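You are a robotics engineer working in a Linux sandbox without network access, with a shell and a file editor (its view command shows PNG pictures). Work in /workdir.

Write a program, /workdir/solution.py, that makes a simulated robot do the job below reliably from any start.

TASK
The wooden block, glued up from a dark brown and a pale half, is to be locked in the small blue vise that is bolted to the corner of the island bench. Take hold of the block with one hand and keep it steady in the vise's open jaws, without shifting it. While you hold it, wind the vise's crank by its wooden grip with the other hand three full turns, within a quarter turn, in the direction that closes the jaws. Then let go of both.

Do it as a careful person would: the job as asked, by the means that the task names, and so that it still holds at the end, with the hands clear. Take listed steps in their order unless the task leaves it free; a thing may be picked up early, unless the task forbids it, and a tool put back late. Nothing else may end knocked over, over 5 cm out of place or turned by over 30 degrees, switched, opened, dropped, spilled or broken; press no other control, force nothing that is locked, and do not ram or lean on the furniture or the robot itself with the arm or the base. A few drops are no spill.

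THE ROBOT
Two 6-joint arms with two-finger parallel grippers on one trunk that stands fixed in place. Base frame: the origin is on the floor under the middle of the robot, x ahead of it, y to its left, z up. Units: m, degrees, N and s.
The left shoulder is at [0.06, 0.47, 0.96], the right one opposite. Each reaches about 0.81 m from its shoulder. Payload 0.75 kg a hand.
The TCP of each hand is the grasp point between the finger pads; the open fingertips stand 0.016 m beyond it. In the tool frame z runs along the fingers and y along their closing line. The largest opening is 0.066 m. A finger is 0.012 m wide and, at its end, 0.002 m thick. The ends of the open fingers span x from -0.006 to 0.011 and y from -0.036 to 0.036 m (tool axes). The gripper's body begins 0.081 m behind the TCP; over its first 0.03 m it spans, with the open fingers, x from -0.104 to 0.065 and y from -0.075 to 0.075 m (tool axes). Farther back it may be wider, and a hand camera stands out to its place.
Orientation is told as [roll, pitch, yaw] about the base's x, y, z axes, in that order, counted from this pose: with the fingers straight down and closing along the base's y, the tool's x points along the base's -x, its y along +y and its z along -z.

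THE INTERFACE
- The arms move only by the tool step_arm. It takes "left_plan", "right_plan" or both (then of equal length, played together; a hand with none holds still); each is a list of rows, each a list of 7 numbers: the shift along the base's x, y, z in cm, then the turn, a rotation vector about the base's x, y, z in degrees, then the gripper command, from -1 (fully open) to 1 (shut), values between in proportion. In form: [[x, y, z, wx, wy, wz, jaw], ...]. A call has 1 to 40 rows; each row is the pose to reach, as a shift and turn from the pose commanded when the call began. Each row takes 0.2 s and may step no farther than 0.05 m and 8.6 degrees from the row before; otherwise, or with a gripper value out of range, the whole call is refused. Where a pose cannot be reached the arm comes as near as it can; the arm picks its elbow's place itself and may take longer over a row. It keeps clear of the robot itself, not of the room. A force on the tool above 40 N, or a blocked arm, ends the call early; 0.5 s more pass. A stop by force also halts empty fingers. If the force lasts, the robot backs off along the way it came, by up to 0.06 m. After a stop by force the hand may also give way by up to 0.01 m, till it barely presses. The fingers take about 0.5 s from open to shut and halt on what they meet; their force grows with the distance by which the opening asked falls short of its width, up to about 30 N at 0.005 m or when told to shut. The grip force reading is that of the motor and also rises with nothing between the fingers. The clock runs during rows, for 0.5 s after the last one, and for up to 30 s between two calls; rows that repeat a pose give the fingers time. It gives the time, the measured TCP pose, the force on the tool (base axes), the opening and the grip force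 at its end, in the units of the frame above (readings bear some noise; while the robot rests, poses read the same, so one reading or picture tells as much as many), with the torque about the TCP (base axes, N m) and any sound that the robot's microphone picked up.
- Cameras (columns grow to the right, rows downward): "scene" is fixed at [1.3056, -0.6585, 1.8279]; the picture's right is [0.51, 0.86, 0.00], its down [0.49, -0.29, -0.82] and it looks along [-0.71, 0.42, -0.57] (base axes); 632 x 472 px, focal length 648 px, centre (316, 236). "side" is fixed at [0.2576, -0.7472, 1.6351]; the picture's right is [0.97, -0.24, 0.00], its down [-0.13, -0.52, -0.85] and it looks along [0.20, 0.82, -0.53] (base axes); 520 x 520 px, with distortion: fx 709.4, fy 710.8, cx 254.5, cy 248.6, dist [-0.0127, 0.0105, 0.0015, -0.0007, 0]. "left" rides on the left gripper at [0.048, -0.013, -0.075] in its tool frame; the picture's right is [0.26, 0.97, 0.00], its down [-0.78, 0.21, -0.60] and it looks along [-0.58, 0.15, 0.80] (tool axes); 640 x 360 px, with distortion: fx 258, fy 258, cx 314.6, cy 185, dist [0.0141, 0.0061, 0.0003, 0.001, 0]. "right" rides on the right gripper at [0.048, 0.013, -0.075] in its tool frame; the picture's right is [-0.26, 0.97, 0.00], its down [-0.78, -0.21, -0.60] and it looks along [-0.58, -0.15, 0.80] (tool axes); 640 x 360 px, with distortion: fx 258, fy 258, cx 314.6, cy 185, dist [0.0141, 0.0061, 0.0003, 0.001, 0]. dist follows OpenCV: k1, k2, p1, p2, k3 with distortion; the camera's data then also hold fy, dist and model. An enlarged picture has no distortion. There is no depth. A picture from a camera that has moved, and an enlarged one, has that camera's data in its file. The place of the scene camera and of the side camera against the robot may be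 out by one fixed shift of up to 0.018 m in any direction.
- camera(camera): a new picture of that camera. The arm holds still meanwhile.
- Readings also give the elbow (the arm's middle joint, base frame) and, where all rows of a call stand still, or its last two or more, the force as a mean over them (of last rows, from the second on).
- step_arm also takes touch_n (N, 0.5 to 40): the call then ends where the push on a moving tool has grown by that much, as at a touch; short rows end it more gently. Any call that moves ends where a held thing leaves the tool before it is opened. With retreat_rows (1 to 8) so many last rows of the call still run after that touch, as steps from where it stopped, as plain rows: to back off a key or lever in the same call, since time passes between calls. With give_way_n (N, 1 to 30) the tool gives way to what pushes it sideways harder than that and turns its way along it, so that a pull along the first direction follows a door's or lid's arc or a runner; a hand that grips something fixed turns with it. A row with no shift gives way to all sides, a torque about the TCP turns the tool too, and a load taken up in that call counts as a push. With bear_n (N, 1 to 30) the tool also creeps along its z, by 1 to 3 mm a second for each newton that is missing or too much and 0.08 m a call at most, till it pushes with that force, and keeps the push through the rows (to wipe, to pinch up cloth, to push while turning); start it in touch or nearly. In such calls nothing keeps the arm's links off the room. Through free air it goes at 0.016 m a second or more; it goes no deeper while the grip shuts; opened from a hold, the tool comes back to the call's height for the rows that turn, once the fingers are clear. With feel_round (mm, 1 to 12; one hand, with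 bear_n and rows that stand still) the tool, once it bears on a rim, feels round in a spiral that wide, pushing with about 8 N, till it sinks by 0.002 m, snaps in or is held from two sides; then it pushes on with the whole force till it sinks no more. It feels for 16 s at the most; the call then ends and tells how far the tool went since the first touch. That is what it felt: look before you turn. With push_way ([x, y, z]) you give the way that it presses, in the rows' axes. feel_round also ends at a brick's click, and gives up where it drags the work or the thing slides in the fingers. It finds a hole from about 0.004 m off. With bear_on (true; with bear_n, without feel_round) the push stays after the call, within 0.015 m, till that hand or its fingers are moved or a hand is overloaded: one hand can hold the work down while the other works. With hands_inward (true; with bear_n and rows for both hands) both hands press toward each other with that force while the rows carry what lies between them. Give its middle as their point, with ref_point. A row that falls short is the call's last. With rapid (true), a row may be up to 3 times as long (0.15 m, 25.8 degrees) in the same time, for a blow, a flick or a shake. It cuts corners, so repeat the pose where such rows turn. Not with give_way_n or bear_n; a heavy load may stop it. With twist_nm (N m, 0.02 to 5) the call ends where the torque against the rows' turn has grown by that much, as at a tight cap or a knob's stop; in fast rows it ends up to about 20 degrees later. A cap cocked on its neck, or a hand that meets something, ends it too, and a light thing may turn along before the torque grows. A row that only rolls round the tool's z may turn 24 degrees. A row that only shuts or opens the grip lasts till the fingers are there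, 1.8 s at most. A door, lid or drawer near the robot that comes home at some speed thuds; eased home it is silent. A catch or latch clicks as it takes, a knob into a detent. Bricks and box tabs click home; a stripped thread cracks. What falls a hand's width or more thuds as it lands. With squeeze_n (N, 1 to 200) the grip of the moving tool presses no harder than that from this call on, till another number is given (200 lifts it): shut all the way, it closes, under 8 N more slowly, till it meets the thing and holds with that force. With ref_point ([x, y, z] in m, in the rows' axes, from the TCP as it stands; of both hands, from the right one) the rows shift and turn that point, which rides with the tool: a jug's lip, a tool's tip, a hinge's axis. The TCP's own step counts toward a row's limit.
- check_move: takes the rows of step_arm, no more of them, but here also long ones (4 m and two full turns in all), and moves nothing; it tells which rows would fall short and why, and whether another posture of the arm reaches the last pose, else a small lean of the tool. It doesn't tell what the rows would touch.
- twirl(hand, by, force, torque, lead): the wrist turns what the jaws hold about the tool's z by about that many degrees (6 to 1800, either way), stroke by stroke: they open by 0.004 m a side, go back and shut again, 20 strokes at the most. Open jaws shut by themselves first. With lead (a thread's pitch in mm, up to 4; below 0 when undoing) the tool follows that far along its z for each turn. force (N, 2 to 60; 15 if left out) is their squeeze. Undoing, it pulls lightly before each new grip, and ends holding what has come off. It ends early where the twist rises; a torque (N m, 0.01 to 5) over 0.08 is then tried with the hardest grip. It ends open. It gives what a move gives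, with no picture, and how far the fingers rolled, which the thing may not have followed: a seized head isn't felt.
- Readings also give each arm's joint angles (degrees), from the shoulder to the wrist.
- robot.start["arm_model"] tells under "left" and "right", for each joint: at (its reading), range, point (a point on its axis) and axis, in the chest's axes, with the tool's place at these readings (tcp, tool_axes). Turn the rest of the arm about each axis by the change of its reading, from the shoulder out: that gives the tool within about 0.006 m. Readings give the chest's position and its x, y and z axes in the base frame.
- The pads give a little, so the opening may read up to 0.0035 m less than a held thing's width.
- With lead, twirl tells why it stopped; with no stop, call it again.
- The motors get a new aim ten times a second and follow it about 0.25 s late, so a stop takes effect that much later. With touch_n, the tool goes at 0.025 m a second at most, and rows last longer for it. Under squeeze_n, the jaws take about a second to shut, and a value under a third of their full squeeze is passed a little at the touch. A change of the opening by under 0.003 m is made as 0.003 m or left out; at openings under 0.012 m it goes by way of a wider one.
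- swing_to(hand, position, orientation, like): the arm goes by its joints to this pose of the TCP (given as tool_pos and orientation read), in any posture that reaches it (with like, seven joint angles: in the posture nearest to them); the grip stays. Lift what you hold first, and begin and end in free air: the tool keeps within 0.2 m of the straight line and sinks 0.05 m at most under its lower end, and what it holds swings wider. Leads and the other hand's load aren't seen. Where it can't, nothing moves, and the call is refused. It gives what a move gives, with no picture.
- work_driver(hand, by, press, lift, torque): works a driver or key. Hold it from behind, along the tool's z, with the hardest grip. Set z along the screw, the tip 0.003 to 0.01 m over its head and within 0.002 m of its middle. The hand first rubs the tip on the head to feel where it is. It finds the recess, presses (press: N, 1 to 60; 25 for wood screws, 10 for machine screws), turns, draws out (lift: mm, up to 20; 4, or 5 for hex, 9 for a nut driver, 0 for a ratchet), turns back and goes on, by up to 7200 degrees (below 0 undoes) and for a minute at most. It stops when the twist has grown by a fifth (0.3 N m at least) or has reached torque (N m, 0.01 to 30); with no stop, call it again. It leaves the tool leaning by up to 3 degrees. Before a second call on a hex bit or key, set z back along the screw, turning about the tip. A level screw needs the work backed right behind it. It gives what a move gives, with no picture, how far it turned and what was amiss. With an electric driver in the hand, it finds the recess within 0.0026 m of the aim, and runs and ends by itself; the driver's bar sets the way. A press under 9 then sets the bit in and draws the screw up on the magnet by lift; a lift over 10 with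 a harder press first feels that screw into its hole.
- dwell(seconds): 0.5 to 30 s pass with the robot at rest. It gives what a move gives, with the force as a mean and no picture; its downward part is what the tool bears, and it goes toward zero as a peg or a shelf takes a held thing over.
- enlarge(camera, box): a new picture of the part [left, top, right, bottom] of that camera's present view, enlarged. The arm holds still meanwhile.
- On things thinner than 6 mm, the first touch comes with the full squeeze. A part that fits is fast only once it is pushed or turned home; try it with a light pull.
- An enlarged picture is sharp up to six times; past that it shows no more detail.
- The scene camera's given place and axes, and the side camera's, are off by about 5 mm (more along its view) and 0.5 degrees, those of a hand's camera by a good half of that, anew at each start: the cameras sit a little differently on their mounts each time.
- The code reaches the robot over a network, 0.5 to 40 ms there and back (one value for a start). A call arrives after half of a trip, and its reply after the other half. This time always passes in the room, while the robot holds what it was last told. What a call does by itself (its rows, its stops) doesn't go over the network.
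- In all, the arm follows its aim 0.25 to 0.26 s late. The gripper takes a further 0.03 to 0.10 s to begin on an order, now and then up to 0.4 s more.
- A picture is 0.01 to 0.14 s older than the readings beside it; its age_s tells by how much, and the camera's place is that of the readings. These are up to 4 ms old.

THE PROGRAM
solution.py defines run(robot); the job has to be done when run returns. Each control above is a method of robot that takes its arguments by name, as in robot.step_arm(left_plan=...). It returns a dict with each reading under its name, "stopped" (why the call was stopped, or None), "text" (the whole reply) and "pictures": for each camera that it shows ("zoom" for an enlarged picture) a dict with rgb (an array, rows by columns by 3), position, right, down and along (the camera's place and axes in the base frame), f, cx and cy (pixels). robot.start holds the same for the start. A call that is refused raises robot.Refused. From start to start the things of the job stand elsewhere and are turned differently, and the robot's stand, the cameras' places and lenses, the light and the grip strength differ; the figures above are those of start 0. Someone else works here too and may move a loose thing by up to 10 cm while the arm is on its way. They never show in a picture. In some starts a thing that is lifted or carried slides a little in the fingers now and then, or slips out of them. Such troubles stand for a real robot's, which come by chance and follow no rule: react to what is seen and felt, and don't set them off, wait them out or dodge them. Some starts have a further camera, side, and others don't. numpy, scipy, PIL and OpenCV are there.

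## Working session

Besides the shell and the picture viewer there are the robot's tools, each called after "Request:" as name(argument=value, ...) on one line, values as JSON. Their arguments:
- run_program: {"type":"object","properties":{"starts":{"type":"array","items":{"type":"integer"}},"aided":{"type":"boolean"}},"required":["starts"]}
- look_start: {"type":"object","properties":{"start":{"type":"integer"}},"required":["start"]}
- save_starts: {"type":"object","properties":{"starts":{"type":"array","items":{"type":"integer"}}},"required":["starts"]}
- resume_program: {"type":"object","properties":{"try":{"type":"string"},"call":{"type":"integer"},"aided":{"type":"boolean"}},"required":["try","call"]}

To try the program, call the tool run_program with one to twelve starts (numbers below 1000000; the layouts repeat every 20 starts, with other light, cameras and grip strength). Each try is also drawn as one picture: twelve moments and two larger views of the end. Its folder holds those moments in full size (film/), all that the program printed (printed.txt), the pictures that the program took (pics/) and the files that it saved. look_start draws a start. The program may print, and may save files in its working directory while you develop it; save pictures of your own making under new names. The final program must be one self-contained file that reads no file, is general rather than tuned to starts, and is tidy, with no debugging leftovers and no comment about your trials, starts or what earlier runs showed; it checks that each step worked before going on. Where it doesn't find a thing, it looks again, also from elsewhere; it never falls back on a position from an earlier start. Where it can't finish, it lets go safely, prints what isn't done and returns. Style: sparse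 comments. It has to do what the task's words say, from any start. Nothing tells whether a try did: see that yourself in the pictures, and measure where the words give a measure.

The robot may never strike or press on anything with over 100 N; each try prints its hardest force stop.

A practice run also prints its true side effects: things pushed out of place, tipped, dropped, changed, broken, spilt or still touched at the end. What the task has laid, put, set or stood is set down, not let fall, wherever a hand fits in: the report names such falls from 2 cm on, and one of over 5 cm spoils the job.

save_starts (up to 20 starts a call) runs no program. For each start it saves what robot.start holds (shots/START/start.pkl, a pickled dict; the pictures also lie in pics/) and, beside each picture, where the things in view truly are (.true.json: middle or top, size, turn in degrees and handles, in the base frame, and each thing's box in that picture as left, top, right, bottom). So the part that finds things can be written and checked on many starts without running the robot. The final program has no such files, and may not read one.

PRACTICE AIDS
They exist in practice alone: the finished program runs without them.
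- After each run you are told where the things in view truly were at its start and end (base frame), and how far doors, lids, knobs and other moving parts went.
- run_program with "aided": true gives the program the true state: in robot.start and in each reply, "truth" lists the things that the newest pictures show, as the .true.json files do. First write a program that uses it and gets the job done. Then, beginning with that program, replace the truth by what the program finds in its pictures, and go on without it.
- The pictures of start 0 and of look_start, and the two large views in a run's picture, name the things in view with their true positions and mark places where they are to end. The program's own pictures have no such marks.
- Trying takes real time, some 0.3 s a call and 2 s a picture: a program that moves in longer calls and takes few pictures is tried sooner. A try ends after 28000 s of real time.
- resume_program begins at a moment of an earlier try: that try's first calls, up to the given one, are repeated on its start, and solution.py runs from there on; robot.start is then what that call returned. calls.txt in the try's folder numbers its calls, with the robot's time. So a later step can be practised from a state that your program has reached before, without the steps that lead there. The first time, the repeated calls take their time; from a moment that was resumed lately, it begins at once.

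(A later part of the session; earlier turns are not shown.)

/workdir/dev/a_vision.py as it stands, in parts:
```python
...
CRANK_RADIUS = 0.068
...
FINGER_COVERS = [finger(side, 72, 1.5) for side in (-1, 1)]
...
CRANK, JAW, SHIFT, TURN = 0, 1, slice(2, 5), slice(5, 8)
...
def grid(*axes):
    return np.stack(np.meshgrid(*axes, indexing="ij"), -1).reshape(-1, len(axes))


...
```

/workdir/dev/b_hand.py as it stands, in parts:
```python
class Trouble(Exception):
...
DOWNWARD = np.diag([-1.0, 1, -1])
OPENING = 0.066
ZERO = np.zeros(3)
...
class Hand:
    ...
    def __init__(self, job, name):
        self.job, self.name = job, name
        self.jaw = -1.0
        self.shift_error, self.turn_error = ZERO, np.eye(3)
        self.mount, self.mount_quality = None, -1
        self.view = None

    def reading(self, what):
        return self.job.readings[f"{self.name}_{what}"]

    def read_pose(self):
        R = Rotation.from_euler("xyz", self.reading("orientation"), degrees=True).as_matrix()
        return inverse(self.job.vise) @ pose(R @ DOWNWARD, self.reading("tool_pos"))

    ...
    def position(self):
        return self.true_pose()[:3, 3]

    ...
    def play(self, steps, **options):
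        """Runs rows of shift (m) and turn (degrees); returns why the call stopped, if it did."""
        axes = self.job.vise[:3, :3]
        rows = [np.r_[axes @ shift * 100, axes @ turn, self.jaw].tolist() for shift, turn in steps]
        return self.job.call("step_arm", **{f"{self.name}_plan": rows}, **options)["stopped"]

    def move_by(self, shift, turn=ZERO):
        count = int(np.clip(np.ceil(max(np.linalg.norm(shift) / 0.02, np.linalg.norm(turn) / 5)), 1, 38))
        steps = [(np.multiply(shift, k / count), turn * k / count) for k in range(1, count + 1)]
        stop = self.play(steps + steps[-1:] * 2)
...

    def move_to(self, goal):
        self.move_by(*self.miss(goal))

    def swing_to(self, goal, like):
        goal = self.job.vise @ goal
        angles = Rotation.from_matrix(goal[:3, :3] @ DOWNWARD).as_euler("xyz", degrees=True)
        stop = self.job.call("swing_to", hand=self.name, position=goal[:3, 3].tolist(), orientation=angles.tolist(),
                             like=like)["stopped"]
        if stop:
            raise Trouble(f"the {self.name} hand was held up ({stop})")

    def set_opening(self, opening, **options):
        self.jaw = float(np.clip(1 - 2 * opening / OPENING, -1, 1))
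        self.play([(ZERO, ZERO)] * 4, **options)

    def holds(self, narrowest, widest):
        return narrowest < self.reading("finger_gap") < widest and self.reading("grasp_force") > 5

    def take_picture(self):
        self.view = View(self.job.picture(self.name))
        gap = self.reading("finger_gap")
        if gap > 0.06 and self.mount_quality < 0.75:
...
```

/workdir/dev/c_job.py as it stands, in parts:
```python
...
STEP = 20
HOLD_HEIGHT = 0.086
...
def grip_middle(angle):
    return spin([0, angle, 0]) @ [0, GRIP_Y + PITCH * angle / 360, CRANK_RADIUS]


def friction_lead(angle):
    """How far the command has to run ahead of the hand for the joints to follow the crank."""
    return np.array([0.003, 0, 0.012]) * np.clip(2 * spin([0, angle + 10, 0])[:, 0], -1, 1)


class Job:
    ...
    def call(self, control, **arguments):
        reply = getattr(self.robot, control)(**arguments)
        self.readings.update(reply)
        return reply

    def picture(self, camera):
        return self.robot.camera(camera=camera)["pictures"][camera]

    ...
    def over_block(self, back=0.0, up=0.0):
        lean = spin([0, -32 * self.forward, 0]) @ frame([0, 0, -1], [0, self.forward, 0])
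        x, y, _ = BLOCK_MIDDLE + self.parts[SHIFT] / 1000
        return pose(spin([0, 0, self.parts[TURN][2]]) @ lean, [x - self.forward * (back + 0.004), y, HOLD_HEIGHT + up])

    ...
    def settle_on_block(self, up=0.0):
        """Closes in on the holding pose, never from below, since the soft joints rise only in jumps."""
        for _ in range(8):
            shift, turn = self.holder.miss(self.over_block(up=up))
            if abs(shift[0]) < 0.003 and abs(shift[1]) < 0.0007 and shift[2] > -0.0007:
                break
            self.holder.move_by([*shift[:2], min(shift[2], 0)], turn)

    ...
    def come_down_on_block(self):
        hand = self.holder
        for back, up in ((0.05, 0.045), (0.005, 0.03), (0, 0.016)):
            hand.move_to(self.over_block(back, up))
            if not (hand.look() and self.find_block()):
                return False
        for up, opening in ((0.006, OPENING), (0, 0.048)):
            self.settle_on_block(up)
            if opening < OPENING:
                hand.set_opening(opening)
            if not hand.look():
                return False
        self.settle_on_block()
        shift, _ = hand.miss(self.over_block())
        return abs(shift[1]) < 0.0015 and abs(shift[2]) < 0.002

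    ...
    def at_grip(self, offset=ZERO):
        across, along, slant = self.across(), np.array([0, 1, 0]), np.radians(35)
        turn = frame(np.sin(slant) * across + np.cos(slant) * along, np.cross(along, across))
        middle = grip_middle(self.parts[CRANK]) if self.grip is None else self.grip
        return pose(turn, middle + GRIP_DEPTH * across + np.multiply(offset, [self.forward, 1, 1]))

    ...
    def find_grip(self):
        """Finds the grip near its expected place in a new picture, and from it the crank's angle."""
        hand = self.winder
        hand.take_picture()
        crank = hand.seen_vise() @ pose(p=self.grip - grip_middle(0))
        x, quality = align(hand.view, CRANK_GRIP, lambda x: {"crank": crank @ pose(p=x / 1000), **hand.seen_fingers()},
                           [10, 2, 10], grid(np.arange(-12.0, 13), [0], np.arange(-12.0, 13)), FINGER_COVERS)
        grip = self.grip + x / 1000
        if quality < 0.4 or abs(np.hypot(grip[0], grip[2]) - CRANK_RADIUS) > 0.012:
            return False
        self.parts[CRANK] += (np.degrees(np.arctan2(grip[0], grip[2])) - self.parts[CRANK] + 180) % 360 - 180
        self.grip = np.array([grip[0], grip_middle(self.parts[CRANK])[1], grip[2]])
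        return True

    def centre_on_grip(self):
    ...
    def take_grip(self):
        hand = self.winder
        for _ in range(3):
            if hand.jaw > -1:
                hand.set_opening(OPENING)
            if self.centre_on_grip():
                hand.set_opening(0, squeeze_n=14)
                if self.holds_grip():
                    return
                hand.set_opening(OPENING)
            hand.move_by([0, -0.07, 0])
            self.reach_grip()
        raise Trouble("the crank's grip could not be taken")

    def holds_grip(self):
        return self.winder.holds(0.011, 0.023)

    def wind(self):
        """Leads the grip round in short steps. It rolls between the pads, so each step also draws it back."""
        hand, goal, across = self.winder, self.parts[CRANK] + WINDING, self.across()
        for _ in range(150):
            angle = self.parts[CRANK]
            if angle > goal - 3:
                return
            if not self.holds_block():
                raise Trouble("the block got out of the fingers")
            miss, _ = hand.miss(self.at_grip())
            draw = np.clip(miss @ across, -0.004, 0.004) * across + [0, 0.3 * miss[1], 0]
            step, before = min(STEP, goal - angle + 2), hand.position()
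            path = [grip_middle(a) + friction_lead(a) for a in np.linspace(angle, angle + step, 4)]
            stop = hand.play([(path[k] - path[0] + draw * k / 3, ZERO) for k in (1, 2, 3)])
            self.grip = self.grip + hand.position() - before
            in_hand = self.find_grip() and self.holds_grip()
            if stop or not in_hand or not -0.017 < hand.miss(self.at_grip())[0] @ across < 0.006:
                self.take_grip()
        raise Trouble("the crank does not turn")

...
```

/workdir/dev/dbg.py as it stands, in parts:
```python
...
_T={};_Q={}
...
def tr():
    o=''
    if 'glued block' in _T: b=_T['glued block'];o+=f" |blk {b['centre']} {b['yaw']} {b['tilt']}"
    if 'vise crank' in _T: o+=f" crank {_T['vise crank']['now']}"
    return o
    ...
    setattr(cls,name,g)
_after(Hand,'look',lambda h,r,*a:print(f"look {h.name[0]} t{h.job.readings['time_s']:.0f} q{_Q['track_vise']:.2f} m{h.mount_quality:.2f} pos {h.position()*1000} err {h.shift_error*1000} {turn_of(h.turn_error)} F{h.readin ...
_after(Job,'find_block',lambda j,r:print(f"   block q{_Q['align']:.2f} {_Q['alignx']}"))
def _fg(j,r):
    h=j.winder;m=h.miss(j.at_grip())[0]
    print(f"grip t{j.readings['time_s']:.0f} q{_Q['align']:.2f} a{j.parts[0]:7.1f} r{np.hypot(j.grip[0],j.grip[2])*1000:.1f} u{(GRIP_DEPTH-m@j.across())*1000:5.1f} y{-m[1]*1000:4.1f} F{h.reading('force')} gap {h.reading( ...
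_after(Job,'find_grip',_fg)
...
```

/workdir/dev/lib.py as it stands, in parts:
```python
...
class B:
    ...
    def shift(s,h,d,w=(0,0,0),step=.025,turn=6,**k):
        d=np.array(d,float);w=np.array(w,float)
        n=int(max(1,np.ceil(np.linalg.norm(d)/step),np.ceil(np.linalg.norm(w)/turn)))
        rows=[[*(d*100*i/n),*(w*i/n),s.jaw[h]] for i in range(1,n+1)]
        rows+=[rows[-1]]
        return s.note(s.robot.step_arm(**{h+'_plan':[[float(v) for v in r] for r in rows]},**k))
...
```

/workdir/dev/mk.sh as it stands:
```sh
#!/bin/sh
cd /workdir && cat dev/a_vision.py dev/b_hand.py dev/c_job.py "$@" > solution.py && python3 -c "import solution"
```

View /workdir/dev/m0.png

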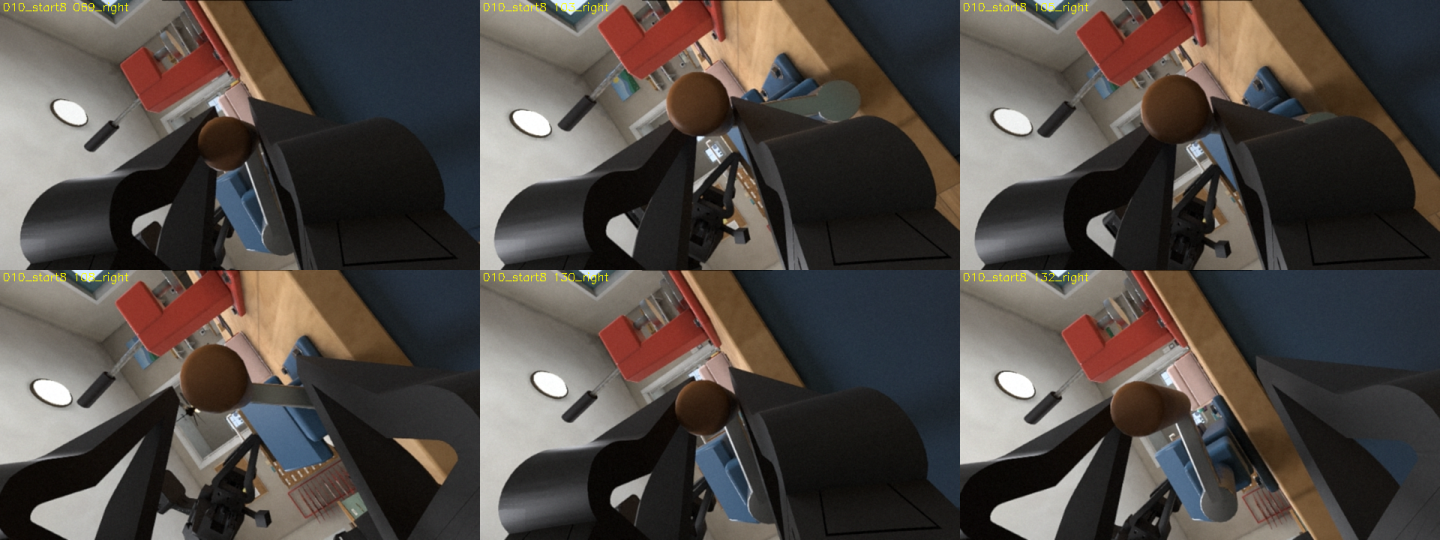

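```bash
cd /workdir && python3 - <<'E'
s=open('dev/b_hand.py').read()
s=s.replace('''        self.view = None
''','''        self.view = None
        self.lag = ZERO
''')
s=s.replace('''        axes = self.job.vise[:3, :3]
        rows = [np.r_[axes @ shift * 100, axes @ turn, self.jaw].tolist() for shift, turn in steps]
        return self.job.call("step_arm", **{f"{self.name}_plan": rows}, **options)["stopped"]

    def move_by(self, shift, turn=ZERO):
        count = int(np.clip(np.ceil(max(np.linalg.norm(shift) / 0.02, np.linalg.norm(turn) / 5)), 1, 38))
''','''        axes, command = self.job.vise[:3, :3], self.position() + self.lag + steps[-1][0]
        rows = [np.r_[axes @ shift * 100, axes @ turn, self.jaw].tolist() for shift, turn in steps]
        stop = self.job.call("step_arm", **{f"{self.name}_plan": rows}, **options)["stopped"]
        self.lag = ZERO if stop else command - self.position()
        return stop

    def move_by(self, shift, turn=ZERO, stride=0.02):
        count = int(np.clip(np.ceil(max(np.linalg.norm(shift) / stride, np.linalg.norm(turn) / 5)), 1, 38))
''')
s=s.replace('''        goal = self.job.vise @ goal
        angles = Rotation.from_matrix(goal[:3, :3] @ DOWNWARD).as_euler("xyz", degrees=True)
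        stop = self.job.call("swing_to", hand=self.name, position=goal[:3, 3].tolist(), orientation=angles.tolist(),
                             like=like)["stopped"]
''','''        aim = self.job.vise @ goal
        angles = Rotation.from_matrix(aim[:3, :3] @ DOWNWARD).as_euler("xyz", degrees=True)
        stop = self.job.call("swing_to", hand=self.name, position=aim[:3, 3].tolist(), orientation=angles.tolist(),
                             like=like)["stopped"]
        self.lag = ZERO if stop else (goal - self.read_pose())[:3, 3]
''')
s=s.replace('''    def move_to(self, goal):
        self.move_by(*self.miss(goal))
''','''    def move_to(self, goal, stride=0.02):
        self.move_by(*self.miss(goal), stride)
''')
s=s.replace('''    def holds(self, narrowest, widest):
        return narrowest < self.reading("finger_gap") < widest and self.reading("grasp_force") > 5
''','''    def holds(self, narrowest, widest):
        return narrowest < self.reading("finger_gap") < widest and self.reading("grasp_force") > 3

    def force(self):
        return self.job.vise[:3, :3].T @ self.reading("force")
''')
open('dev/b_hand.py','w').write(s)

s=open('dev/c_job.py').read()
s=s.replace('''self.holder.move_by([*shift[:2], min(shift[2], 0)], turn)''','''self.holder.move_by([*shift[:2], min(0.75 * shift[2], 0)], turn, stride=0.001)''')
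s=s.replace('''[x - self.forward * (back + 0.004), y, HOLD_HEIGHT + up])''','''[x - self.forward * (back + 0.004), y + 0.0007, HOLD_HEIGHT + up])''')
s=s.replace('''            hand.move_to(self.over_block(back, up))
''','''            hand.move_to(self.over_block(back, up), stride=0.002 + back / 4)
''')
s=s.replace('''[10, 2, 10], grid(np.arange(-12.0, 13), [0], np.arange(-12.0, 13)), FINGER_COVERS)
        grip = self.grip + x / 1000
        if quality < 0.4 or abs(np.hypot(grip[0], grip[2]) - CRANK_RADIUS) > 0.012:
            return False
        self.parts[CRANK] += (np.degrees(np.arctan2(grip[0], grip[2])) - self.parts[CRANK] + 180) % 360 - 180
        self.grip = np.array([grip[0], grip_middle(self.parts[CRANK])[1], grip[2]])
        return True
''','''[10, 5, 10], grid(np.arange(-12.0, 13), [-4, 0, 4], np.arange(-12.0, 13)), FINGER_COVERS)
        grip = self.grip + x / 1000
        found = quality > 0.4 and abs(np.hypot(grip[0], grip[2]) - CRANK_RADIUS) < 0.012
        if found:
            self.place_grip(grip)
        return found

    def place_grip(self, grip):
        self.grip = grip
        self.parts[CRANK] += (np.degrees(np.arctan2(grip[0], grip[2])) - self.parts[CRANK] + 180) % 360 - 180
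''')
s=s.replace('''            if hand.jaw > -1:
                hand.set_opening(OPENING)
''','''            if hand.jaw > -1:
                hand.move_by(-hand.lag)
                hand.set_opening(OPENING)
''')
s=s.replace("squeeze_n=14","squeeze_n=8")
old=s[s.index("            miss, _ = hand.miss(self.at_grip())\n            draw"):s.index('        raise Trouble("the crank does not turn")')]
new='''            draw = np.clip(hand.miss(self.at_grip())[0] @ across, -0.003, 0.003) * across
            push = hand.force() * [1, 1, 0]
            relief = 0.0003 * push * max(0, 1 - 20 / (np.linalg.norm(push) + 1e-6))
            step, before = min(STEP, goal - angle + 2), hand.position()
            path = [grip_middle(a) + friction_lead(a) for a in np.linspace(angle, angle + step, 5)]
            stop = hand.play([(path[k] - path[0] + (draw + relief) * k / 4, ZERO) for k in range(1, 5)])
            self.place_grip(self.grip + (hand.position() - before) * [1, 0, 1])
            in_hand = self.find_grip() and self.holds_grip()
            miss, _ = hand.miss(self.at_grip())
            if stop or not in_hand or not -0.017 < miss @ across < 0.005 or abs(miss[1]) > 0.008:
                self.take_grip()
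'''
s=s.replace(old,new)
open('dev/c_job.py','w').write(s)
s=open('dev/dbg.py').read()
s=s.replace('''y{-m[1]*1000:4.1f} F{h.reading('force')} gap {h.reading('finger_gap')} L {j.holder.reading('force')} {j.holder.reading('finger_gap')}"''','''v{-m[1]*1000:4.1f} dy{(j.grip-grip_middle(j.parts[0]))[1]*1000:4.1f} F{h.reading('force')} lag{h.lag*1000} g{h.reading('finger_gap')*1000:.1f} {j.holder.reading('finger_gap')*1000:.1f}"''')
s=s.replace('''F{h.reading('force')} c{h''','''lag{h.lag*1000} c{h''')
s=s.replace('''o+=f" |blk {b['centre']} {b['yaw']} {b['tilt']}"''','''o+=f" |{[round(v*1000)%1000 for v in b['centre']]} {b['yaw']} {b['tilt']}"''')
s=s.replace('''o+=f" crank {''','''o+=f" {''')
open('dev/dbg.py','w').write(s)
E
dev/mk.sh dev/dbg.py
```

```text
(no output)
```

Request:
run_program(starts=[8], aided=true)

```text
start 8: the program ran to its end; ended at 283 s after 261 calls; force stops 0; side effects: none; picture: runs/011_start8/film.png
truly, at the start (base frame, m): glued block middle [0.54, 0.141, 0.935], turned 0.0 degrees; vise crank middle [0.54, -0.025, 0.922], turned to 0.0 degrees (shut 0.0, open 1800.0); vise jaw middle [0.54, 0.066, 0.917], slid to 0.0 (shut -0.001, open 0.041); pouring medium pump middle [0.515, 0.38, 1.025], slid to -0.0 (shut 0.0, open 0.013); pouring medium jar middle [0.5, 0.38, 0.921], turned 90.0 degrees
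truly, at the end (base frame, m): glued block middle [0.541, 0.143, 0.935], turned 0.0 degrees; vise crank middle [0.539, -0.001, 0.922], turned to 1077.4 degrees (shut 0.0, open 1800.0); vise jaw middle [0.54, 0.09, 0.917], slid to 0.0239 (shut -0.001, open 0.041); pouring medium pump middle [0.515, 0.38, 1.025], slid to -0.0 (shut 0.0, open 0.013); pouring medium jar middle [0.5, 0.38, 0.921], turned 90.0 degrees; badge press lever middle [0.802, 0.246, 1.143], turned to -0.0 degrees (shut 0.0, open 80.0); badge press ram middle [0.84, 0.21, 0.946], slid to -0.0 (shut -0.001, open 0.036)
truly, parts that move: vise crank turns from 0 (shut) to 1800 (open) degrees: 0 at the start, 0 to 1077.4 on the way, 1077.4 at the end; vise jaw slides from -1 (shut) to 41 (open) mm: 0 at the start, 0 to 23.9 on the way, 23.9 at the end; pouring medium pump slides from 0 (shut) to 13 (open) mm: -0 at the start, -0 to -0 on the way, -0 at the end; badge press lever turns from 0 (shut) to 80 (open) degrees: -0 at the start, -0 to -0 on the way, -0 at the end; badge press ram slides from -1 (shut) to 36 (open) mm: -0 at the start, -0 to -0 on the way, -0 at the end; badge press die tray slides from 0 (shut) to 85 (open) mm: 0 at the start, 0 to 0 on the way, 0 at the end
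g20.0 35.7  |[540, 141, 935] -1.0 0 942.4 
   open r 0.066 -> 0.0661 0.1 pos [-60.4 -30.4 -45.8]
grip t241 q0.67 a  944.7 r69.2 u-12.1 v 2.0 dy 1.6 F[-2.7, -0.5, 0.3] lag[ 2.  -0.9  0.4] g66.1 35.7  |[540, 141, 935] -1.0 0 943.1 
grip t242 q0.55 a  944.9 r69.1 u -3.1 v-2.5 dy 0.3 F[-9.8, -8.0, 3.6] lag[ 5.6  3.  12.6] g66.1 35.7  |[540, 141, 935] -1.0 0 943.1 
grip t243 q0.67 a  944.5 r69.0 u -1.8 v-0.7 dy 0.5 F[-7.1, -4.6, -0.4] lag[ 6.5  3.4 22.7] g66.1 35.7  |[540, 141, 935] -1.0 0 943.1 
grip t245 q0.73 a  944.7 r68.8 u -1.4 v-0.9 dy 0.6 F[3.6, 2.7, -11.0] lag[ 6.7  4.3 30.5] g66.1 35.7  |[540, 141, 935] -1.0 0 943.1 
grip t246 q0.71 a  944.6 r68.9 u -2.6 v-0.5 dy 0.9 F[3.6, 3.1, -8.6] lag[ 5.8  4.5 32.2] g66.1 35.7  |[540, 141, 935] -1.0 0 943.1 
   open r 0 -> 0.02 6.0 pos [-51.7 -32.7 -47.8]
grip t252 q0.72 a  955.6 r69.1 u -5.2 v 0.5 dy 0.6 F[12.3, 10.4, -18.5] lag[ 3.8  4.  39.4] g19.7 35.7  |[540, 141, 935] -1.0 0 954.3 
grip t253 q0.77 a  967.2 r69.3 u -7.2 v 0.6 dy 0.6 F[10.1, 9.6, -21.2] lag[ 5.8  4.1 47.5] g20.3 35.7  |[540, 141, 935] -1.0 0 966.3 
grip t254 q0.69 a  986.2 r69.3 u -5.6 v 2.9 dy 0.3 F[2.8, 4.6, -17.2] lag[ 9.2  2.1 47.8] g20.3 35.7  |[540, 141, 935] -1.0 0 986.3 
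grip t256 q0.80 a 1007.8 r69.2 u -3.6 v 4.5 dy 0.2 F[-8.6, -5.7, -13.9] lag[10.2  0.6 45.7] g20.0 35.7  |[540, 142, 935] 0.0 0 1007.8 
grip t257 q0.67 a 1028.9 r68.9 u -2.6 v 5.6 dy-0.1 F[-6.5, -4.1, -14.2] lag[ 7.8 -0.3 45.2] g20.0 35.7  |[540, 142, 935] 0.0 0 1028.9 
grip t259 q0.83 a 1049.6 r68.3 u -4.7 v 6.2 dy-0.8 F[-8.9, -6.2, -11.1] lag[ 7.2 -0.1 41.4] g20.0 35.7  |[540, 143, 935] 0.0 0 1049.6 
grip t260 q0.81 a 1074.9 r68.2 u-10.3 v 5.2 dy-0.4 F[-17.9, -14.6, -2.6] lag[ 6.8  0.3 30.3] g20.0 35.7  |[540, 143, 935] 0.0 0 1075.1 
   open r 0.066 -> 0.0661 0.2 pos [-15.3 -25.9  71.2]
grip t264 q0.73 a 1076.2 r68.2 u-11.2 v 4.5 dy 0.6 F[1.7, 1.1, 1.0] lag[-0.5 -0.4  0.4] g66.1 35.7  |[540, 143, 935] 0.0 0 1076.7 
grip t266 q0.80 a 1076.6 r68.2 u -5.9 v 0.8 dy-0.2 F[-14.5, -10.6, 2.9] lag[ 4.8 -0.4 10.5] g66.1 35.7  |[540, 143, 935] 0.0 0 1076.7 
grip t267 q0.72 a 1076.7 r68.2 u -2.1 v 0.2 dy 0.1 F[-12.8, -9.5, 0.9] lag[ 4.2 -0.8 15. ] g66.1 35.7  |[540, 143, 935] 0.0 0 1076.7 
   open r 0 -> 0.0197 9.2 pos [ -4.8 -31.4  68.3]
grip t273 q0.66 a 1077.3 r68.2 u -0.6 v-0.1 dy-0.3 F[-18.1, -14.8, 3.1] lag[ 4.2 -0.1 10.9] g19.7 35.7  |[540, 143, 935] 0.0 0 1077.3 
   open r 0.066 -> 0.0658 0.0 pos [ -4.  -31.4  67.9]
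   open l 0.066 -> 0.0655 0.0 pos [ -4.7 143.5  83.8]
```

```bash
cd /workdir; sed 's/  */ /g' runs/011_start8/printed.txt | head -75
```

```text
look l t8 q0.75 m0.82 pos [-134.2 141.2 153.7] err [-9.9 -3.5 -4.8] [ 0.4 -0.5 0.1] lag[ 1.3 -0.5 7.3] c0.0 |[540, 141, 935] 0.0 0 0.0
look l t11 q0.71 m0.82 pos [-57.8 145.4 135.8] err [-9.7 -3.4 -6.3] [ 0.5 -0.7 0.1] lag[ 5.2 -4.2 1. ] c0.0 |[540, 141, 935] 0.0 0 0.0
 block q0.72 [-0. 0.1 0.3]
look l t16 q0.76 m0.82 pos [ -8.4 141.7 117.4] err [-10.4 -2.9 -5.7] [ 0.4 -0.4 0.3] lag[ 3.9 -3.6 0.3] c0.0 |[540, 141, 935] 0.0 0 0.0
 block q0.76 [-0. 0.1 0.3]
look l t18 q0.64 m0.82 pos [ -3.2 140. 105.7] err [-10.3 -2.9 -6. ] [ 0.3 -0.6 0.2] lag[ 3.2 -1.7 -3.8] c0.0 |[540, 141, 935] 0.0 0 0.0
 block q0.55 [-0. 0.2 0.4]
 settled t25 [ -4. 142. 89.4]
look l t25 q0.61 m0.82 pos [ -3.7 142.3 89.3] err [-10. -2.6 -6.2] [ 0.3 -0.7 0.5] lag[ 3.2 -4.2 -0.6] c0.0 |[540, 141, 935] 0.0 0 0.0
 settled t28 [ -4.1 141.4 82.4]
 open l 0.048 -> 0.0478 0.0 pos [ -4.1 141.9 82.4]
look l t29 q0.60 m0.82 pos [ -4.6 141.7 82.7] err [-10.5 -2.9 -5.9] [ 0.7 -0.5 0.3] lag[ 2.1 -3.4 2.9] c0.0 |[540, 141, 935] 0.0 0 0.0
 settled t29 [ -4.6 141.7 82.7]
 open l 0.066 -> 0.0658 0.0 pos [ -4.8 141.6 82.6]
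look l t36 q0.71 m0.82 pos [-121.1 137.8 157.3] err [-10. -3.6 -5. ] [ 0.5 -0.5 0.1] lag[-0.6 1. 11.9] c0.0 |[540, 141, 935] 0.0 0 0.0
look l t38 q0.73 m0.82 pos [-60.1 149.1 139.9] err [-9.8 -3. -5.9] [ 0.4 -0.6 0.1] lag[ 5.6 -5.7 2.1] c0.0 |[540, 141, 935] 0.0 0 0.0
 block q0.69 [-0. 0.3 0.7]
look l t43 q0.61 m0.82 pos [ -8.3 140.2 116.5] err [-10.5 -2.6 -5.9] [ 0.3 -0.5 0.3] lag[ 4.2 -3.3 1.7] c0.0 |[540, 141, 935] 0.0 0 0.0
 block q0.60 [-0.1 0.3 0.4]
look l t46 q0.63 m0.82 pos [ -3.5 141. 106.4] err [-10.2 -2.5 -6.3] [ 0.2 -0.6 0.2] lag[ 3.9 -2.2 -3.1] c0.0 |[540, 141, 935] 0.0 0 0.0
 block q0.56 [-0.1 0.4 0.6]
 settled t53 [ -3.3 142. 91.6]
look l t53 q0.56 m0.82 pos [ -3.3 142.1 91.7] err [-10.2 -2.4 -6.1] [ 0. -0.4 0.7] lag[ 2.9 -4.4 -1. ] c0.0 |[540, 141, 935] 0.0 0 0.0
 settled t58 [ -4.3 142.6 84.8]
 open l 0.048 -> 0.0478 0.0 pos [ -4.8 142.1 84.3]
look l t59 q0.52 m0.82 pos [ -5. 141.9 84.8] err [-10.4 -2.7 -5.7] [ 0.5 -0.6 0.4] lag[ 2.9 -4. -1. ] c0.0 |[540, 141, 935] 0.0 0 0.0
 settled t59 [ -5. 141.9 84.8]
 open l 0 -> 0.0357 12.9 pos [ -4.6 142.3 84.2]
look r t67 q0.59 m0.78 pos [ -72.5 -219.2 98.6] err [ -4.1 -11.2 1.4] [ 1.1 -0.2 -2.4] lag[3.9 1.8 6.3] c0.7 |[540, 142, 935] -1.0 0 0.0
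look r t70 q0.54 m0.78 pos [ -21.2 -157.5 72.7] err [ -3.9 -12.6 1.1] [ 1.2 -0.4 -2.1] lag[2.3 3. 7.6] c-0.2 |[540, 142, 935] -1.0 0 0.0
look r t72 q0.60 m0.78 pos [ -3.4 -109.8 67.3] err [ -3.9 -11.4 0.1] [ 1.2 -0.4 -1.9] lag[1.7 3.9 8.7] c-0.4 |[540, 142, 935] -1.0 0 0.0
look r t74 q0.59 m0.78 pos [ -5.3 -53.1 67.3] err [ -3.4 -11. -0.5] [ 1.2 -0.1 -1.8] lag[ 3.3 2.5 10.2] c-0.1 |[540, 142, 935] -1.0 0 0.0
grip t74 q0.70 a -0.1 r67.9 u -4.6 v 1.9 dy-0.1 F[-12.6, -12.1, 3.4] lag[ 3.3 2.5 10.2] g66.1 35.7 |[540, 142, 935] -1.0 0 0.0 
 open r 0 -> 0.02 9.7 pos [ -4. -51.5 69.3]
grip t80 q0.81 a 17.0 r68.0 u -1.7 v 3.7 dy 0.1 F[-15.4, -10.1, 7.9] lag[3.1 0.6 0.3] g20.0 35.7 |[540, 142, 935] -1.0 0 16.7 
grip t82 q0.82 a 33.5 r68.1 u 1.2 v 4.0 dy-0.0 F[-13.0, -7.8, 8.7] lag[ 1.7 0.5 -1.5] g19.7 35.7 |[540, 142, 935] -1.0 0 33.1 
grip t84 q0.71 a 48.5 r68.2 u 3.6 v 4.2 dy-0.1 F[-8.5, -4.4, 8.4] lag[-0.2 0.5 -4.5] g18.0 35.7 |[540, 142, 935] -1.0 0 48.0 
grip t85 q0.75 a 60.5 r68.3 u 5.4 v 4.1 dy 0.1 F[-3.2, -0.5, 11.3] lag[ -2.5 0.6 -11.2] g17.4 35.7 |[540, 142, 935] -1.0 0 60.3 
grip t87 q0.75 a 80.9 r68.1 u 3.8 v 0.5 dy 0.4 F[4.5, 2.8, 10.1] lag[ -5.6 3.9 -10. ] g18.0 35.7 |[540, 142, 935] -1.0 0 81.1 
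grip t88 q0.79 a 108.5 r67.6 u 3.9 v-3.0 dy 0.5 F[13.9, 7.3, 3.9] lag[-8. 7.1 -0.5] g17.7 35.7 |[540, 142, 935] -1.0 0 108.7 
grip t90 q0.80 a 133.4 r67.3 u 3.8 v-4.3 dy 1.0 F[11.8, 5.3, 2.5] lag[-6.8 7.8 4.6] g17.7 35.7 |[540, 142, 935] -1.0 0 133.4 
grip t91 q0.84 a 161.3 r67.6 u 7.1 v-3.8 dy 0.7 F[15.8, 7.7, -0.6] lag[-4.5 7.4 15.4] g16.8 35.7 |[540, 142, 935] -1.0 0 160.8 
grip t92 q0.80 a 186.1 r67.7 u 8.0 v-4.3 dy 1.1 F[18.6, 10.1, -4.3] lag[-2.6 7.3 24.9] g16.5 35.7 |[540, 142, 935] -1.0 0 185.0 
grip t94 q0.66 a 207.8 r68.0 u 7.1 v-4.5 dy 0.6 F[19.0, 12.1, -6.3] lag[-2.5 8.2 30.4] g16.8 35.7 |[540, 141, 935] -1.0 0 206.5 
grip t96 q0.67 a 226.4 r68.7 u 5.1 v-4.5 dy 0.8 F[16.9, 9.1, -7.0] lag[-3.5 8.5 32.2] g17.1 35.7 |[540, 141, 935] -1.0 0 225.3 
grip t97 q0.70 a 244.2 r69.3 u 3.0 v-4.2 dy 0.1 F[16.4, 8.1, -10.5] lag[-3.3 9. 34.9] g18.0 35.7 |[540, 141, 935] -1.0 0 243.4 
grip t99 q0.80 a 262.0 r69.4 u 3.0 v-4.3 dy 0.2 F[15.9, 8.7, -13.4] lag[-4. 8.9 38.1] g18.0 35.7 |[540, 141, 935] -1.0 0 261.3 
grip t100 q0.71 a 280.4 r69.5 u 2.8 v-4.2 dy-0.3 F[16.2, 10.9, -13.7] lag[-4.2 9.4 40.4] g18.0 35.7 |[540, 141, 935] -1.0 0 280.1 
grip t102 q0.84 a 292.4 r69.0 u 0.7 v-4.9 dy-0.3 F[3.3, -0.2, -13.3] lag[-0.5 10.2 49. ] g19.1 35.7 |[540, 141, 935] -1.0 0 292.3 
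grip t103 q0.87 a 310.6 r68.6 u -1.4 v-4.0 dy-0.2 F[-3.7, -7.9, -10.9] lag[-0.4 9.3 50.7] g19.7 35.7 |[540, 141, 935] -1.0 0 310.4 
grip t104 q0.63 a 330.7 r68.5 u -5.3 v-2.5 dy-0.4 F[-7.1, -9.1, -9.1] lag[ 0.4 8. 45.9] g20.0 35.7 |[540, 141, 935] -1.0 0 330.4 
grip t106 q0.79 a 356.5 r68.2 u-12.9 v-2.2 dy-0.5 F[-19.1, -18.7, -5.5] lag[ 1.6 7.6 33.8] g20.0 35.7 |[540, 141, 935] -1.0 0 356.1 
 open r 0.066 -> 0.0658 0.1 pos [-14.9 -49.4 72.2]
grip t109 q0.69 a 358.4 r67.9 u-13.7 v-2.9 dy 0.5 F[0.3, -0.3, -2.3] lag[-1.1 -0.3 1. ] g65.8 35.7 |[540, 141, 935] -1.0 0 358.4 
grip t111 q0.80 a 358.4 r68.2 u -5.9 v 0.1 dy 0.1 F[-13.8, -9.7, 1.7] lag[ 4.8 -0. 11.3] g65.8 35.7 |[540, 141, 935] -1.0 0 358.4 
grip t112 q0.67 a 358.2 r67.9 u -2.3 v-0.4 dy 0.2 F[-11.4, -8.7, 0.7] lag[ 4.9 0.3 16.4] g65.8 35.7 |[540, 141, 935] -1.0 0 358.4 
 open r 0 -> 0.0197 9.4 pos [ -2.9 -47.8 68.1]
grip t118 q0.67 a 373.9 r68.1 u 1.2 v-0.5 dy 0.0 F[-16.2, -10.8, 5.4] lag[2.2 0.7 5.2] g19.4 35.7 |[540, 141, 935] -1.0 0 373.6 
grip t120 q0.72 a 387.7 r68.4 u 5.6 v 0.0 dy 0.0 F[-13.7, -8.5, 8.2] lag[1.5 0.3 1.5] g17.4 35.7 |[540, 141, 935] -1.0 0 387.5 
grip t122 q0.83 a 403.4 r68.2 u 8.1 v 0.2 dy 0.0 F[-12.2, -6.9, 9.7] lag[-0.1 0.2 -0.3] g16.5 35.7 |[540, 141, 935] -1.0 0 402.9 
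grip t123 q0.74 a 414.7 r68.1 u 10.2 v-0.1 dy 0.3 F[-7.4, -3.2, 9.1] lag[-0.8 0.4 -7.3] g16.2 35.7 |[540, 141, 935] -1.0 0 414.4 
grip t125 q0.80 a 432.8 r68.1 u 9.7 v-2.4 dy 0.4 F[1.4, 2.1, 9.2] lag[-4.6 2.6 -8.6] g16.2 35.7 |[540, 141, 935] -1.0 0 432.9 
grip t126 q0.67 a 458.2 r68.0 u 6.9 v-5.6 dy 0.9 F[9.9, 5.9, 6.4] lag[-6.1 5.2 -1.9] g16.8 35.7 |[540, 141, 935] -1.0 0 458.4 
grip t128 q0.78 a 482.2 r67.7 u 5.4 v-6.2 dy 0.7 F[9.2, 3.2, 4.8] lag[-6. 6. 2.5] g17.4 35.7 |[540, 141, 935] -1.0 0 482.2 
grip t130 q0.72 a 506.3 r67.3 u 6.2 v-7.0 dy 1.0 F[11.4, 5.0, 1.3] lag[-5.6 6.3 7. ] g17.1 35.7 |[540, 141, 935] -1.0 0 505.8 
grip t131 q0.82 a 533.9 r67.5 u 9.4 v-7.1 dy 1.0 F[18.6, 12.1, 0.1] lag[-2.6 6.4 19. ] g16.2 35.7 |[540, 141, 935] -1.0 0 533.0 
grip t132 q0.70 a 556.2 r67.7 u 8.4 v-7.7 dy 1.1 F[17.2, 10.8, -5.1] lag[-1.6 7.1 27.3] g16.5 35.7 |[540, 141, 935] -1.0 0 554.7 
grip t134 q0.82 a 576.2 r68.4 u 6.3 v-8.0 dy 0.9 F[18.4, 12.3, -6.4] lag[-2.1 7.7 29.5] g17.1 35.7 |[540, 141, 935] -1.0 0 574.8 
 open r 0.066 -> 0.0661 0.1 pos [-38.3 -49.5 -62.6]
grip t137 q0.57 a 578.0 r68.5 u 6.6 v-8.4 dy 1.0 F[-3.2, -1.7, 3.2] lag[3.7 0.2 4.9] g66.1 35.7 |[540, 141, 935] -1.0 0 576.4 
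grip t138 q0.63 a 577.9 r68.5 u 2.6 v-2.2 dy 0.2 F[9.9, 7.3, -9.9] lag[ 2.4 3.3 21. ] g66.1 35.7 |[540, 141, 935] -1.0 0 576.4 
grip t139 q0.72 a 577.8 r68.7 u -2.5 v-0.2 dy 0.8 F[8.5, 6.1, -9.6] lag[ 2.3 2.8 25.2] g66.1 35.7 |[540, 141, 935] -1.0 0 576.4 
 open r 0 -> 0.0197 9.7 pos [-45.4 -41.4 -53.1]
grip t145 q0.72 a 591.2 r68.9 u -5.6 v-0.2 dy 1.0 F[14.7, 13.1, -14.0] lag[-0.1 2.8 27.2] g19.7 35.7 |[540, 141, 935] -1.0 0 589.8 
grip t147 q0.76 a 603.8 r69.3 u -7.5 v 0.0 dy 0.4 F[13.9, 12.3, -17.5] lag[ 2.2 3.3 33.9] g20.0 35.7 |[540, 141, 935] -1.0 0 602.6 
```

View /workdir/runs/011_start8/film.png

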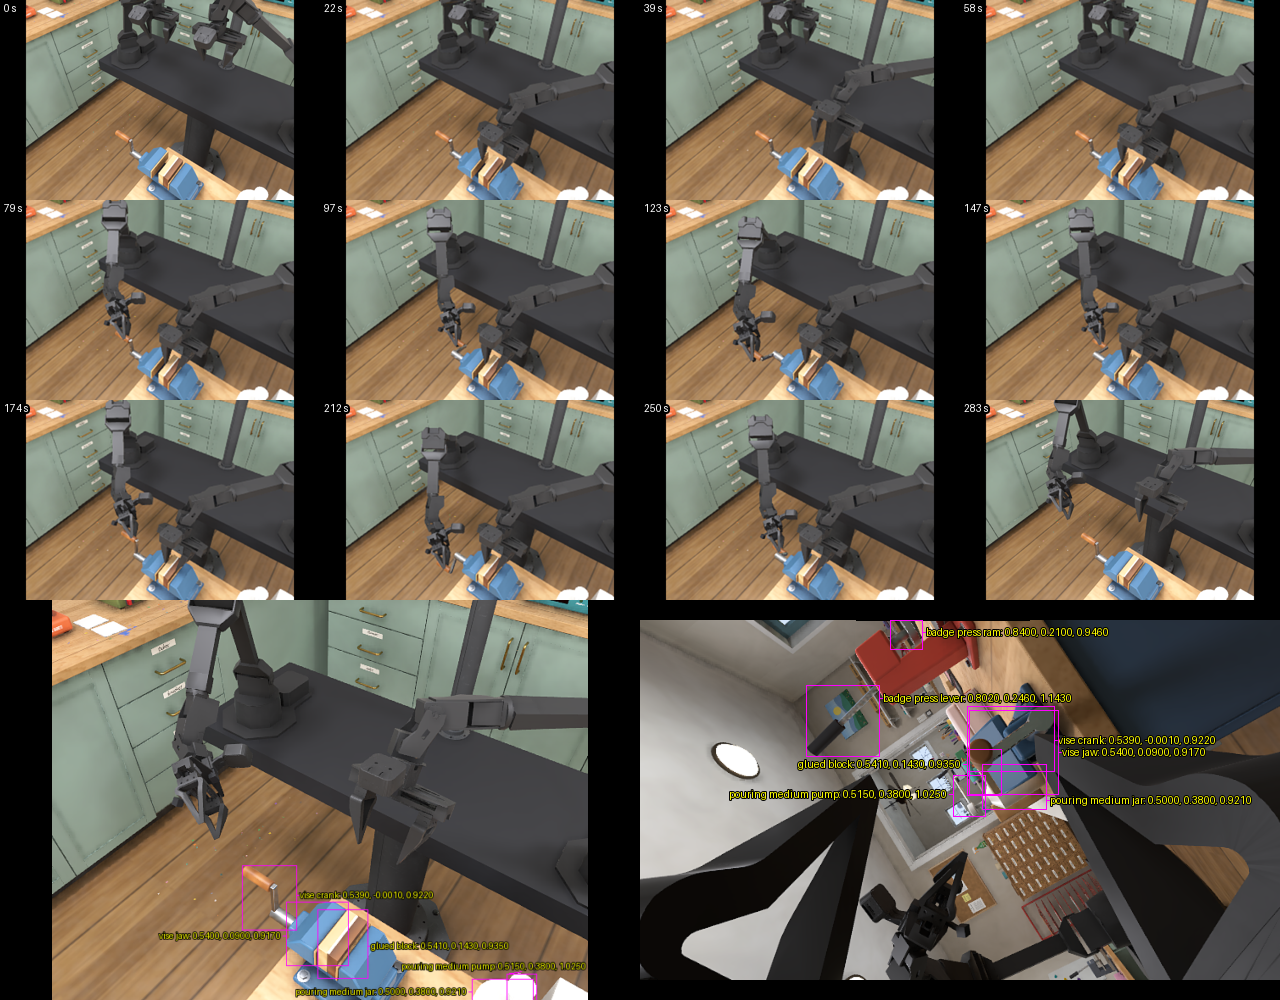

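```bash
cd /workdir; tail -12 runs/011_start8/calls.txt; sed -n 5,26p runs/011_start8/calls.txt | tr '\n' ';'
```

```text
250 265.7 s step_arm
251 265.7 s camera
252 266.9 s step_arm
253 267.0 s camera
254 271.6 s step_arm
255 272.9 s step_arm
256 272.9 s camera
257 275.4 s step_arm
258 277.9 s step_arm
259 279.5 s step_arm
260 281.0 s step_arm
261 283.1 s step_arm
5 11.1 s camera;6 15.6 s step_arm;7 15.6 s camera;8 18.4 s step_arm;9 18.4 s camera;10 21.7 s step_arm;11 23.3 s step_arm;12 24.6 s step_arm;13 24.6 s camera;14 26.3 s step_arm;15 27.6 s step_arm;16 29.1 s step_arm;17 29.2 s camera;18 32.0 s step_arm;19 33.5 s step_arm;20 35.8 s step_arm;21 35.9 s camera;22 38.5 s step_arm;23 38.5 s camera;24 43.2 s step_arm;25 43.3 s camera;26 46.0 s step_arm;
```

```bash
cd /workdir && cat > dev/e8.py <<'E'
def run(robot):
    job=Job(robot);R=job.hands[1];L=job.hands[0]
    R.jaw=1.0;L.jaw=1.0
    R.play([(ZERO,ZERO)]);job.picture('right');p0=R.position()
    R.set_opening(0,squeeze_n=16)
    for i in range(9):
        a=_T['vise crank']['now']
        d=grip_middle(a+8)-grip_middle(a)
        st=R.play([(d*k/3,ZERO) for k in (1,2,3)]);job.picture('right');job.picture('left')
        print(i,'moved',(R.position()-p0)*1000,'lag',R.lag*1000,'F',R.reading('force'),R.reading('finger_gap'),'L',L.reading('force'),tr(),_T['vise jaw']['now'],job.readings.get('sound'))
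        if st or R.reading('finger_gap')<.013: break
    print(job.readings['text'][-600:])
    R.move_by(-R.lag);R.set_opening(OPENING);job.call('dwell',seconds=3);job.picture('right');print(tr())
E
dev/mk.sh dev/dbg.py dev/e8.py
```

```text
(no output)
```

Request:
resume_program(try="011_start8", call=256, aided=true)

```text
start 8: the program ran to its end; ended at 295 s after 34 calls; force stops 0; side effects: glue up is still touched; picture: runs/012_start8/film.png
truly, at the start (base frame, m): glued block middle [0.54, 0.141, 0.935], turned 0.0 degrees; vise crank middle [0.54, -0.025, 0.922], turned to 0.0 degrees (shut 0.0, open 1800.0); vise jaw middle [0.54, 0.066, 0.917], slid to 0.0 (shut -0.001, open 0.041); pouring medium pump middle [0.515, 0.38, 1.025], slid to -0.0 (shut 0.0, open 0.013); pouring medium jar middle [0.5, 0.38, 0.921], turned 90.0 degrees
truly, at the end (base frame, m): glued block middle [0.541, 0.143, 0.935], turned 0.0 degrees; vise crank middle [0.562, 0.0, 0.914], turned to 1122.2 degrees (shut 0.0, open 1800.0); vise jaw middle [0.54, 0.091, 0.917], slid to 0.0249 (shut -0.001, open 0.041); pouring medium pump middle [0.515, 0.38, 1.025], slid to -0.0 (shut 0.0, open 0.013); pouring medium jar middle [0.5, 0.38, 0.921], turned 90.0 degrees; badge press ram middle [0.84, 0.21, 0.946], slid to -0.0 (shut -0.001, open 0.036); badge press lever middle [0.802, 0.246, 1.143], turned to -0.0 degrees (shut 0.0, open 80.0); badge press die tray middle [0.857, 0.21, 0.876], slid to 0.0 (shut 0.0, open 0.085); resin lamp middle [0.7, 0.55, 0.902], turned 90.0 degrees
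truly, parts that move: vise crank turns from 0 (shut) to 1800 (open) degrees: 0 at the start, 0 to 1122.3 on the way, 1122.2 at the end; vise jaw slides from -1 (shut) to 41 (open) mm: 0 at the start, 0 to 24.9 on the way, 24.9 at the end; pouring medium pump slides from 0 (shut) to 13 (open) mm: -0 at the start, -0 to -0 on the way, -0 at the end; badge press lever turns from 0 (shut) to 80 (open) degrees: -0 at the start, -0 to -0 on the way, -0 at the end; badge press ram slides from -1 (shut) to 36 (open) mm: -0 at the start, -0 to -0 on the way, -0 at the end; badge press die tray slides from 0 (shut) to 85 (open) mm: 0 at the start, 0 to 0 on the way, 0 at the end
   open r 0 -> 0.0197 16.0 pos [529.8 -22.3 953.5]
0 moved [ 8.5  0.1 -0.4] lag [0.7 0.1 0.1] F [-19.1, -13.5, 4.4] 0.0194 L [0.8, 1.0, 3.4]  |[540, 143, 935] 0.0 0 1083.6 0.0241 None
1 moved [17.1  0.3 -1.8] lag [1.5 0.1 0.2] F [-19.6, -15.1, 3.3] 0.0194 L [-1.2, 1.3, 3.0]  |[540, 143, 935] 0.0 0 1090.1 0.0242 None
2 moved [27.7  0.5 -4.7] lag [0.1 0.  0.8] F [-21.5, -17.1, 3.6] 0.0186 L [-1.2, 2.0, 3.1]  |[540, 143, 935] 0.0 0 1097.9 0.0244 None
3 moved [35.8  1.2 -7.6] lag [ 0.8 -0.5  0.2] F [-19.7, -17.8, 4.4] 0.0174 L [-0.7, 1.6, 3.7]  |[540, 143, 935] 0.0 0 1103.3 0.0245 None
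4 moved [ 43.1   1.9 -11.2] lag [ 1.9 -1.  -0.6] F [-24.0, -16.3, 6.0] 0.0168 L [-0.6, 0.4, 2.8]  |[540, 143, 935] 0.0 0 1108.5 0.0246 None
5 moved [ 50.9   3.  -15.5] lag [ 2.1 -1.9 -1.4] F [-24.8, -17.1, 7.9] 0.0159 L [-0.5, 0.9, 2.6]  |[540, 143, 935] 0.0 0 1113.9 0.0248 None
6 moved [ 57.5   4.2 -19.3] lag [ 3.  -3.  -3.4] F [-24.3, -15.2, 7.9] 0.0157 L [-0.4, 1.7, 2.8]  |[541, 143, 935] 0.0 0 1118.2 0.0248 None
7 moved [ 63.7   6.2 -22.4] lag [ 3.8 -4.8 -6.7] F [-22.3, -13.0, 8.5] 0.0148 L [-0.4, 0.5, 3.5]  |[541, 143, 935] 0.0 0 1120.4 0.0249 None
8 moved [ 70.9   7.7 -25.8] lag [ 3.4 -6.1 -9.9] F [-21.2, -11.2, 9.0] 0.0133 L [0.1, 0.8, 2.3]  |[541, 143, 935] 0.0 0 1122.2 0.0249 None
sp_force: 12.6
left_joint angles: [41.4, 29.2, 0.0, 70.2, -24.6, 58.5, 50.2]
left_elbow: [0.2089, 0.3391, 1.193]
right_tool_pos: [0.6005, -0.0146, 0.9278]
right_orientation: [-78.1, -15.8, 145.5]
right_force: [-21.2, -11.2, 9.0]
right_moment: [-0.3, 0.19, -0.37]
right_finger_gap: 0.0133
right_grasp_force: 16.1
right_joint angles: [33.3, 48.3, 0.0, 71.1, -58.2, -29.7, -24.9]
right_elbow: [0.2801, -0.3249, 1.1151]
right joints allow a turn about the tool's z of: [200.0, -150.0]
chest position: [-0.0003, 0.0001, 0.9599]
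chest axes: [[1.0, 0.0, 0.0004], [0.0, 1.0, 0.0001], [-0.0004, -0.0001, 1.0]]
   open r 0.066 -> 0.0661 0.1 pos [601.8 -14.5 927.9]
 |[541, 143, 935] 0.0 0 1122.2
```

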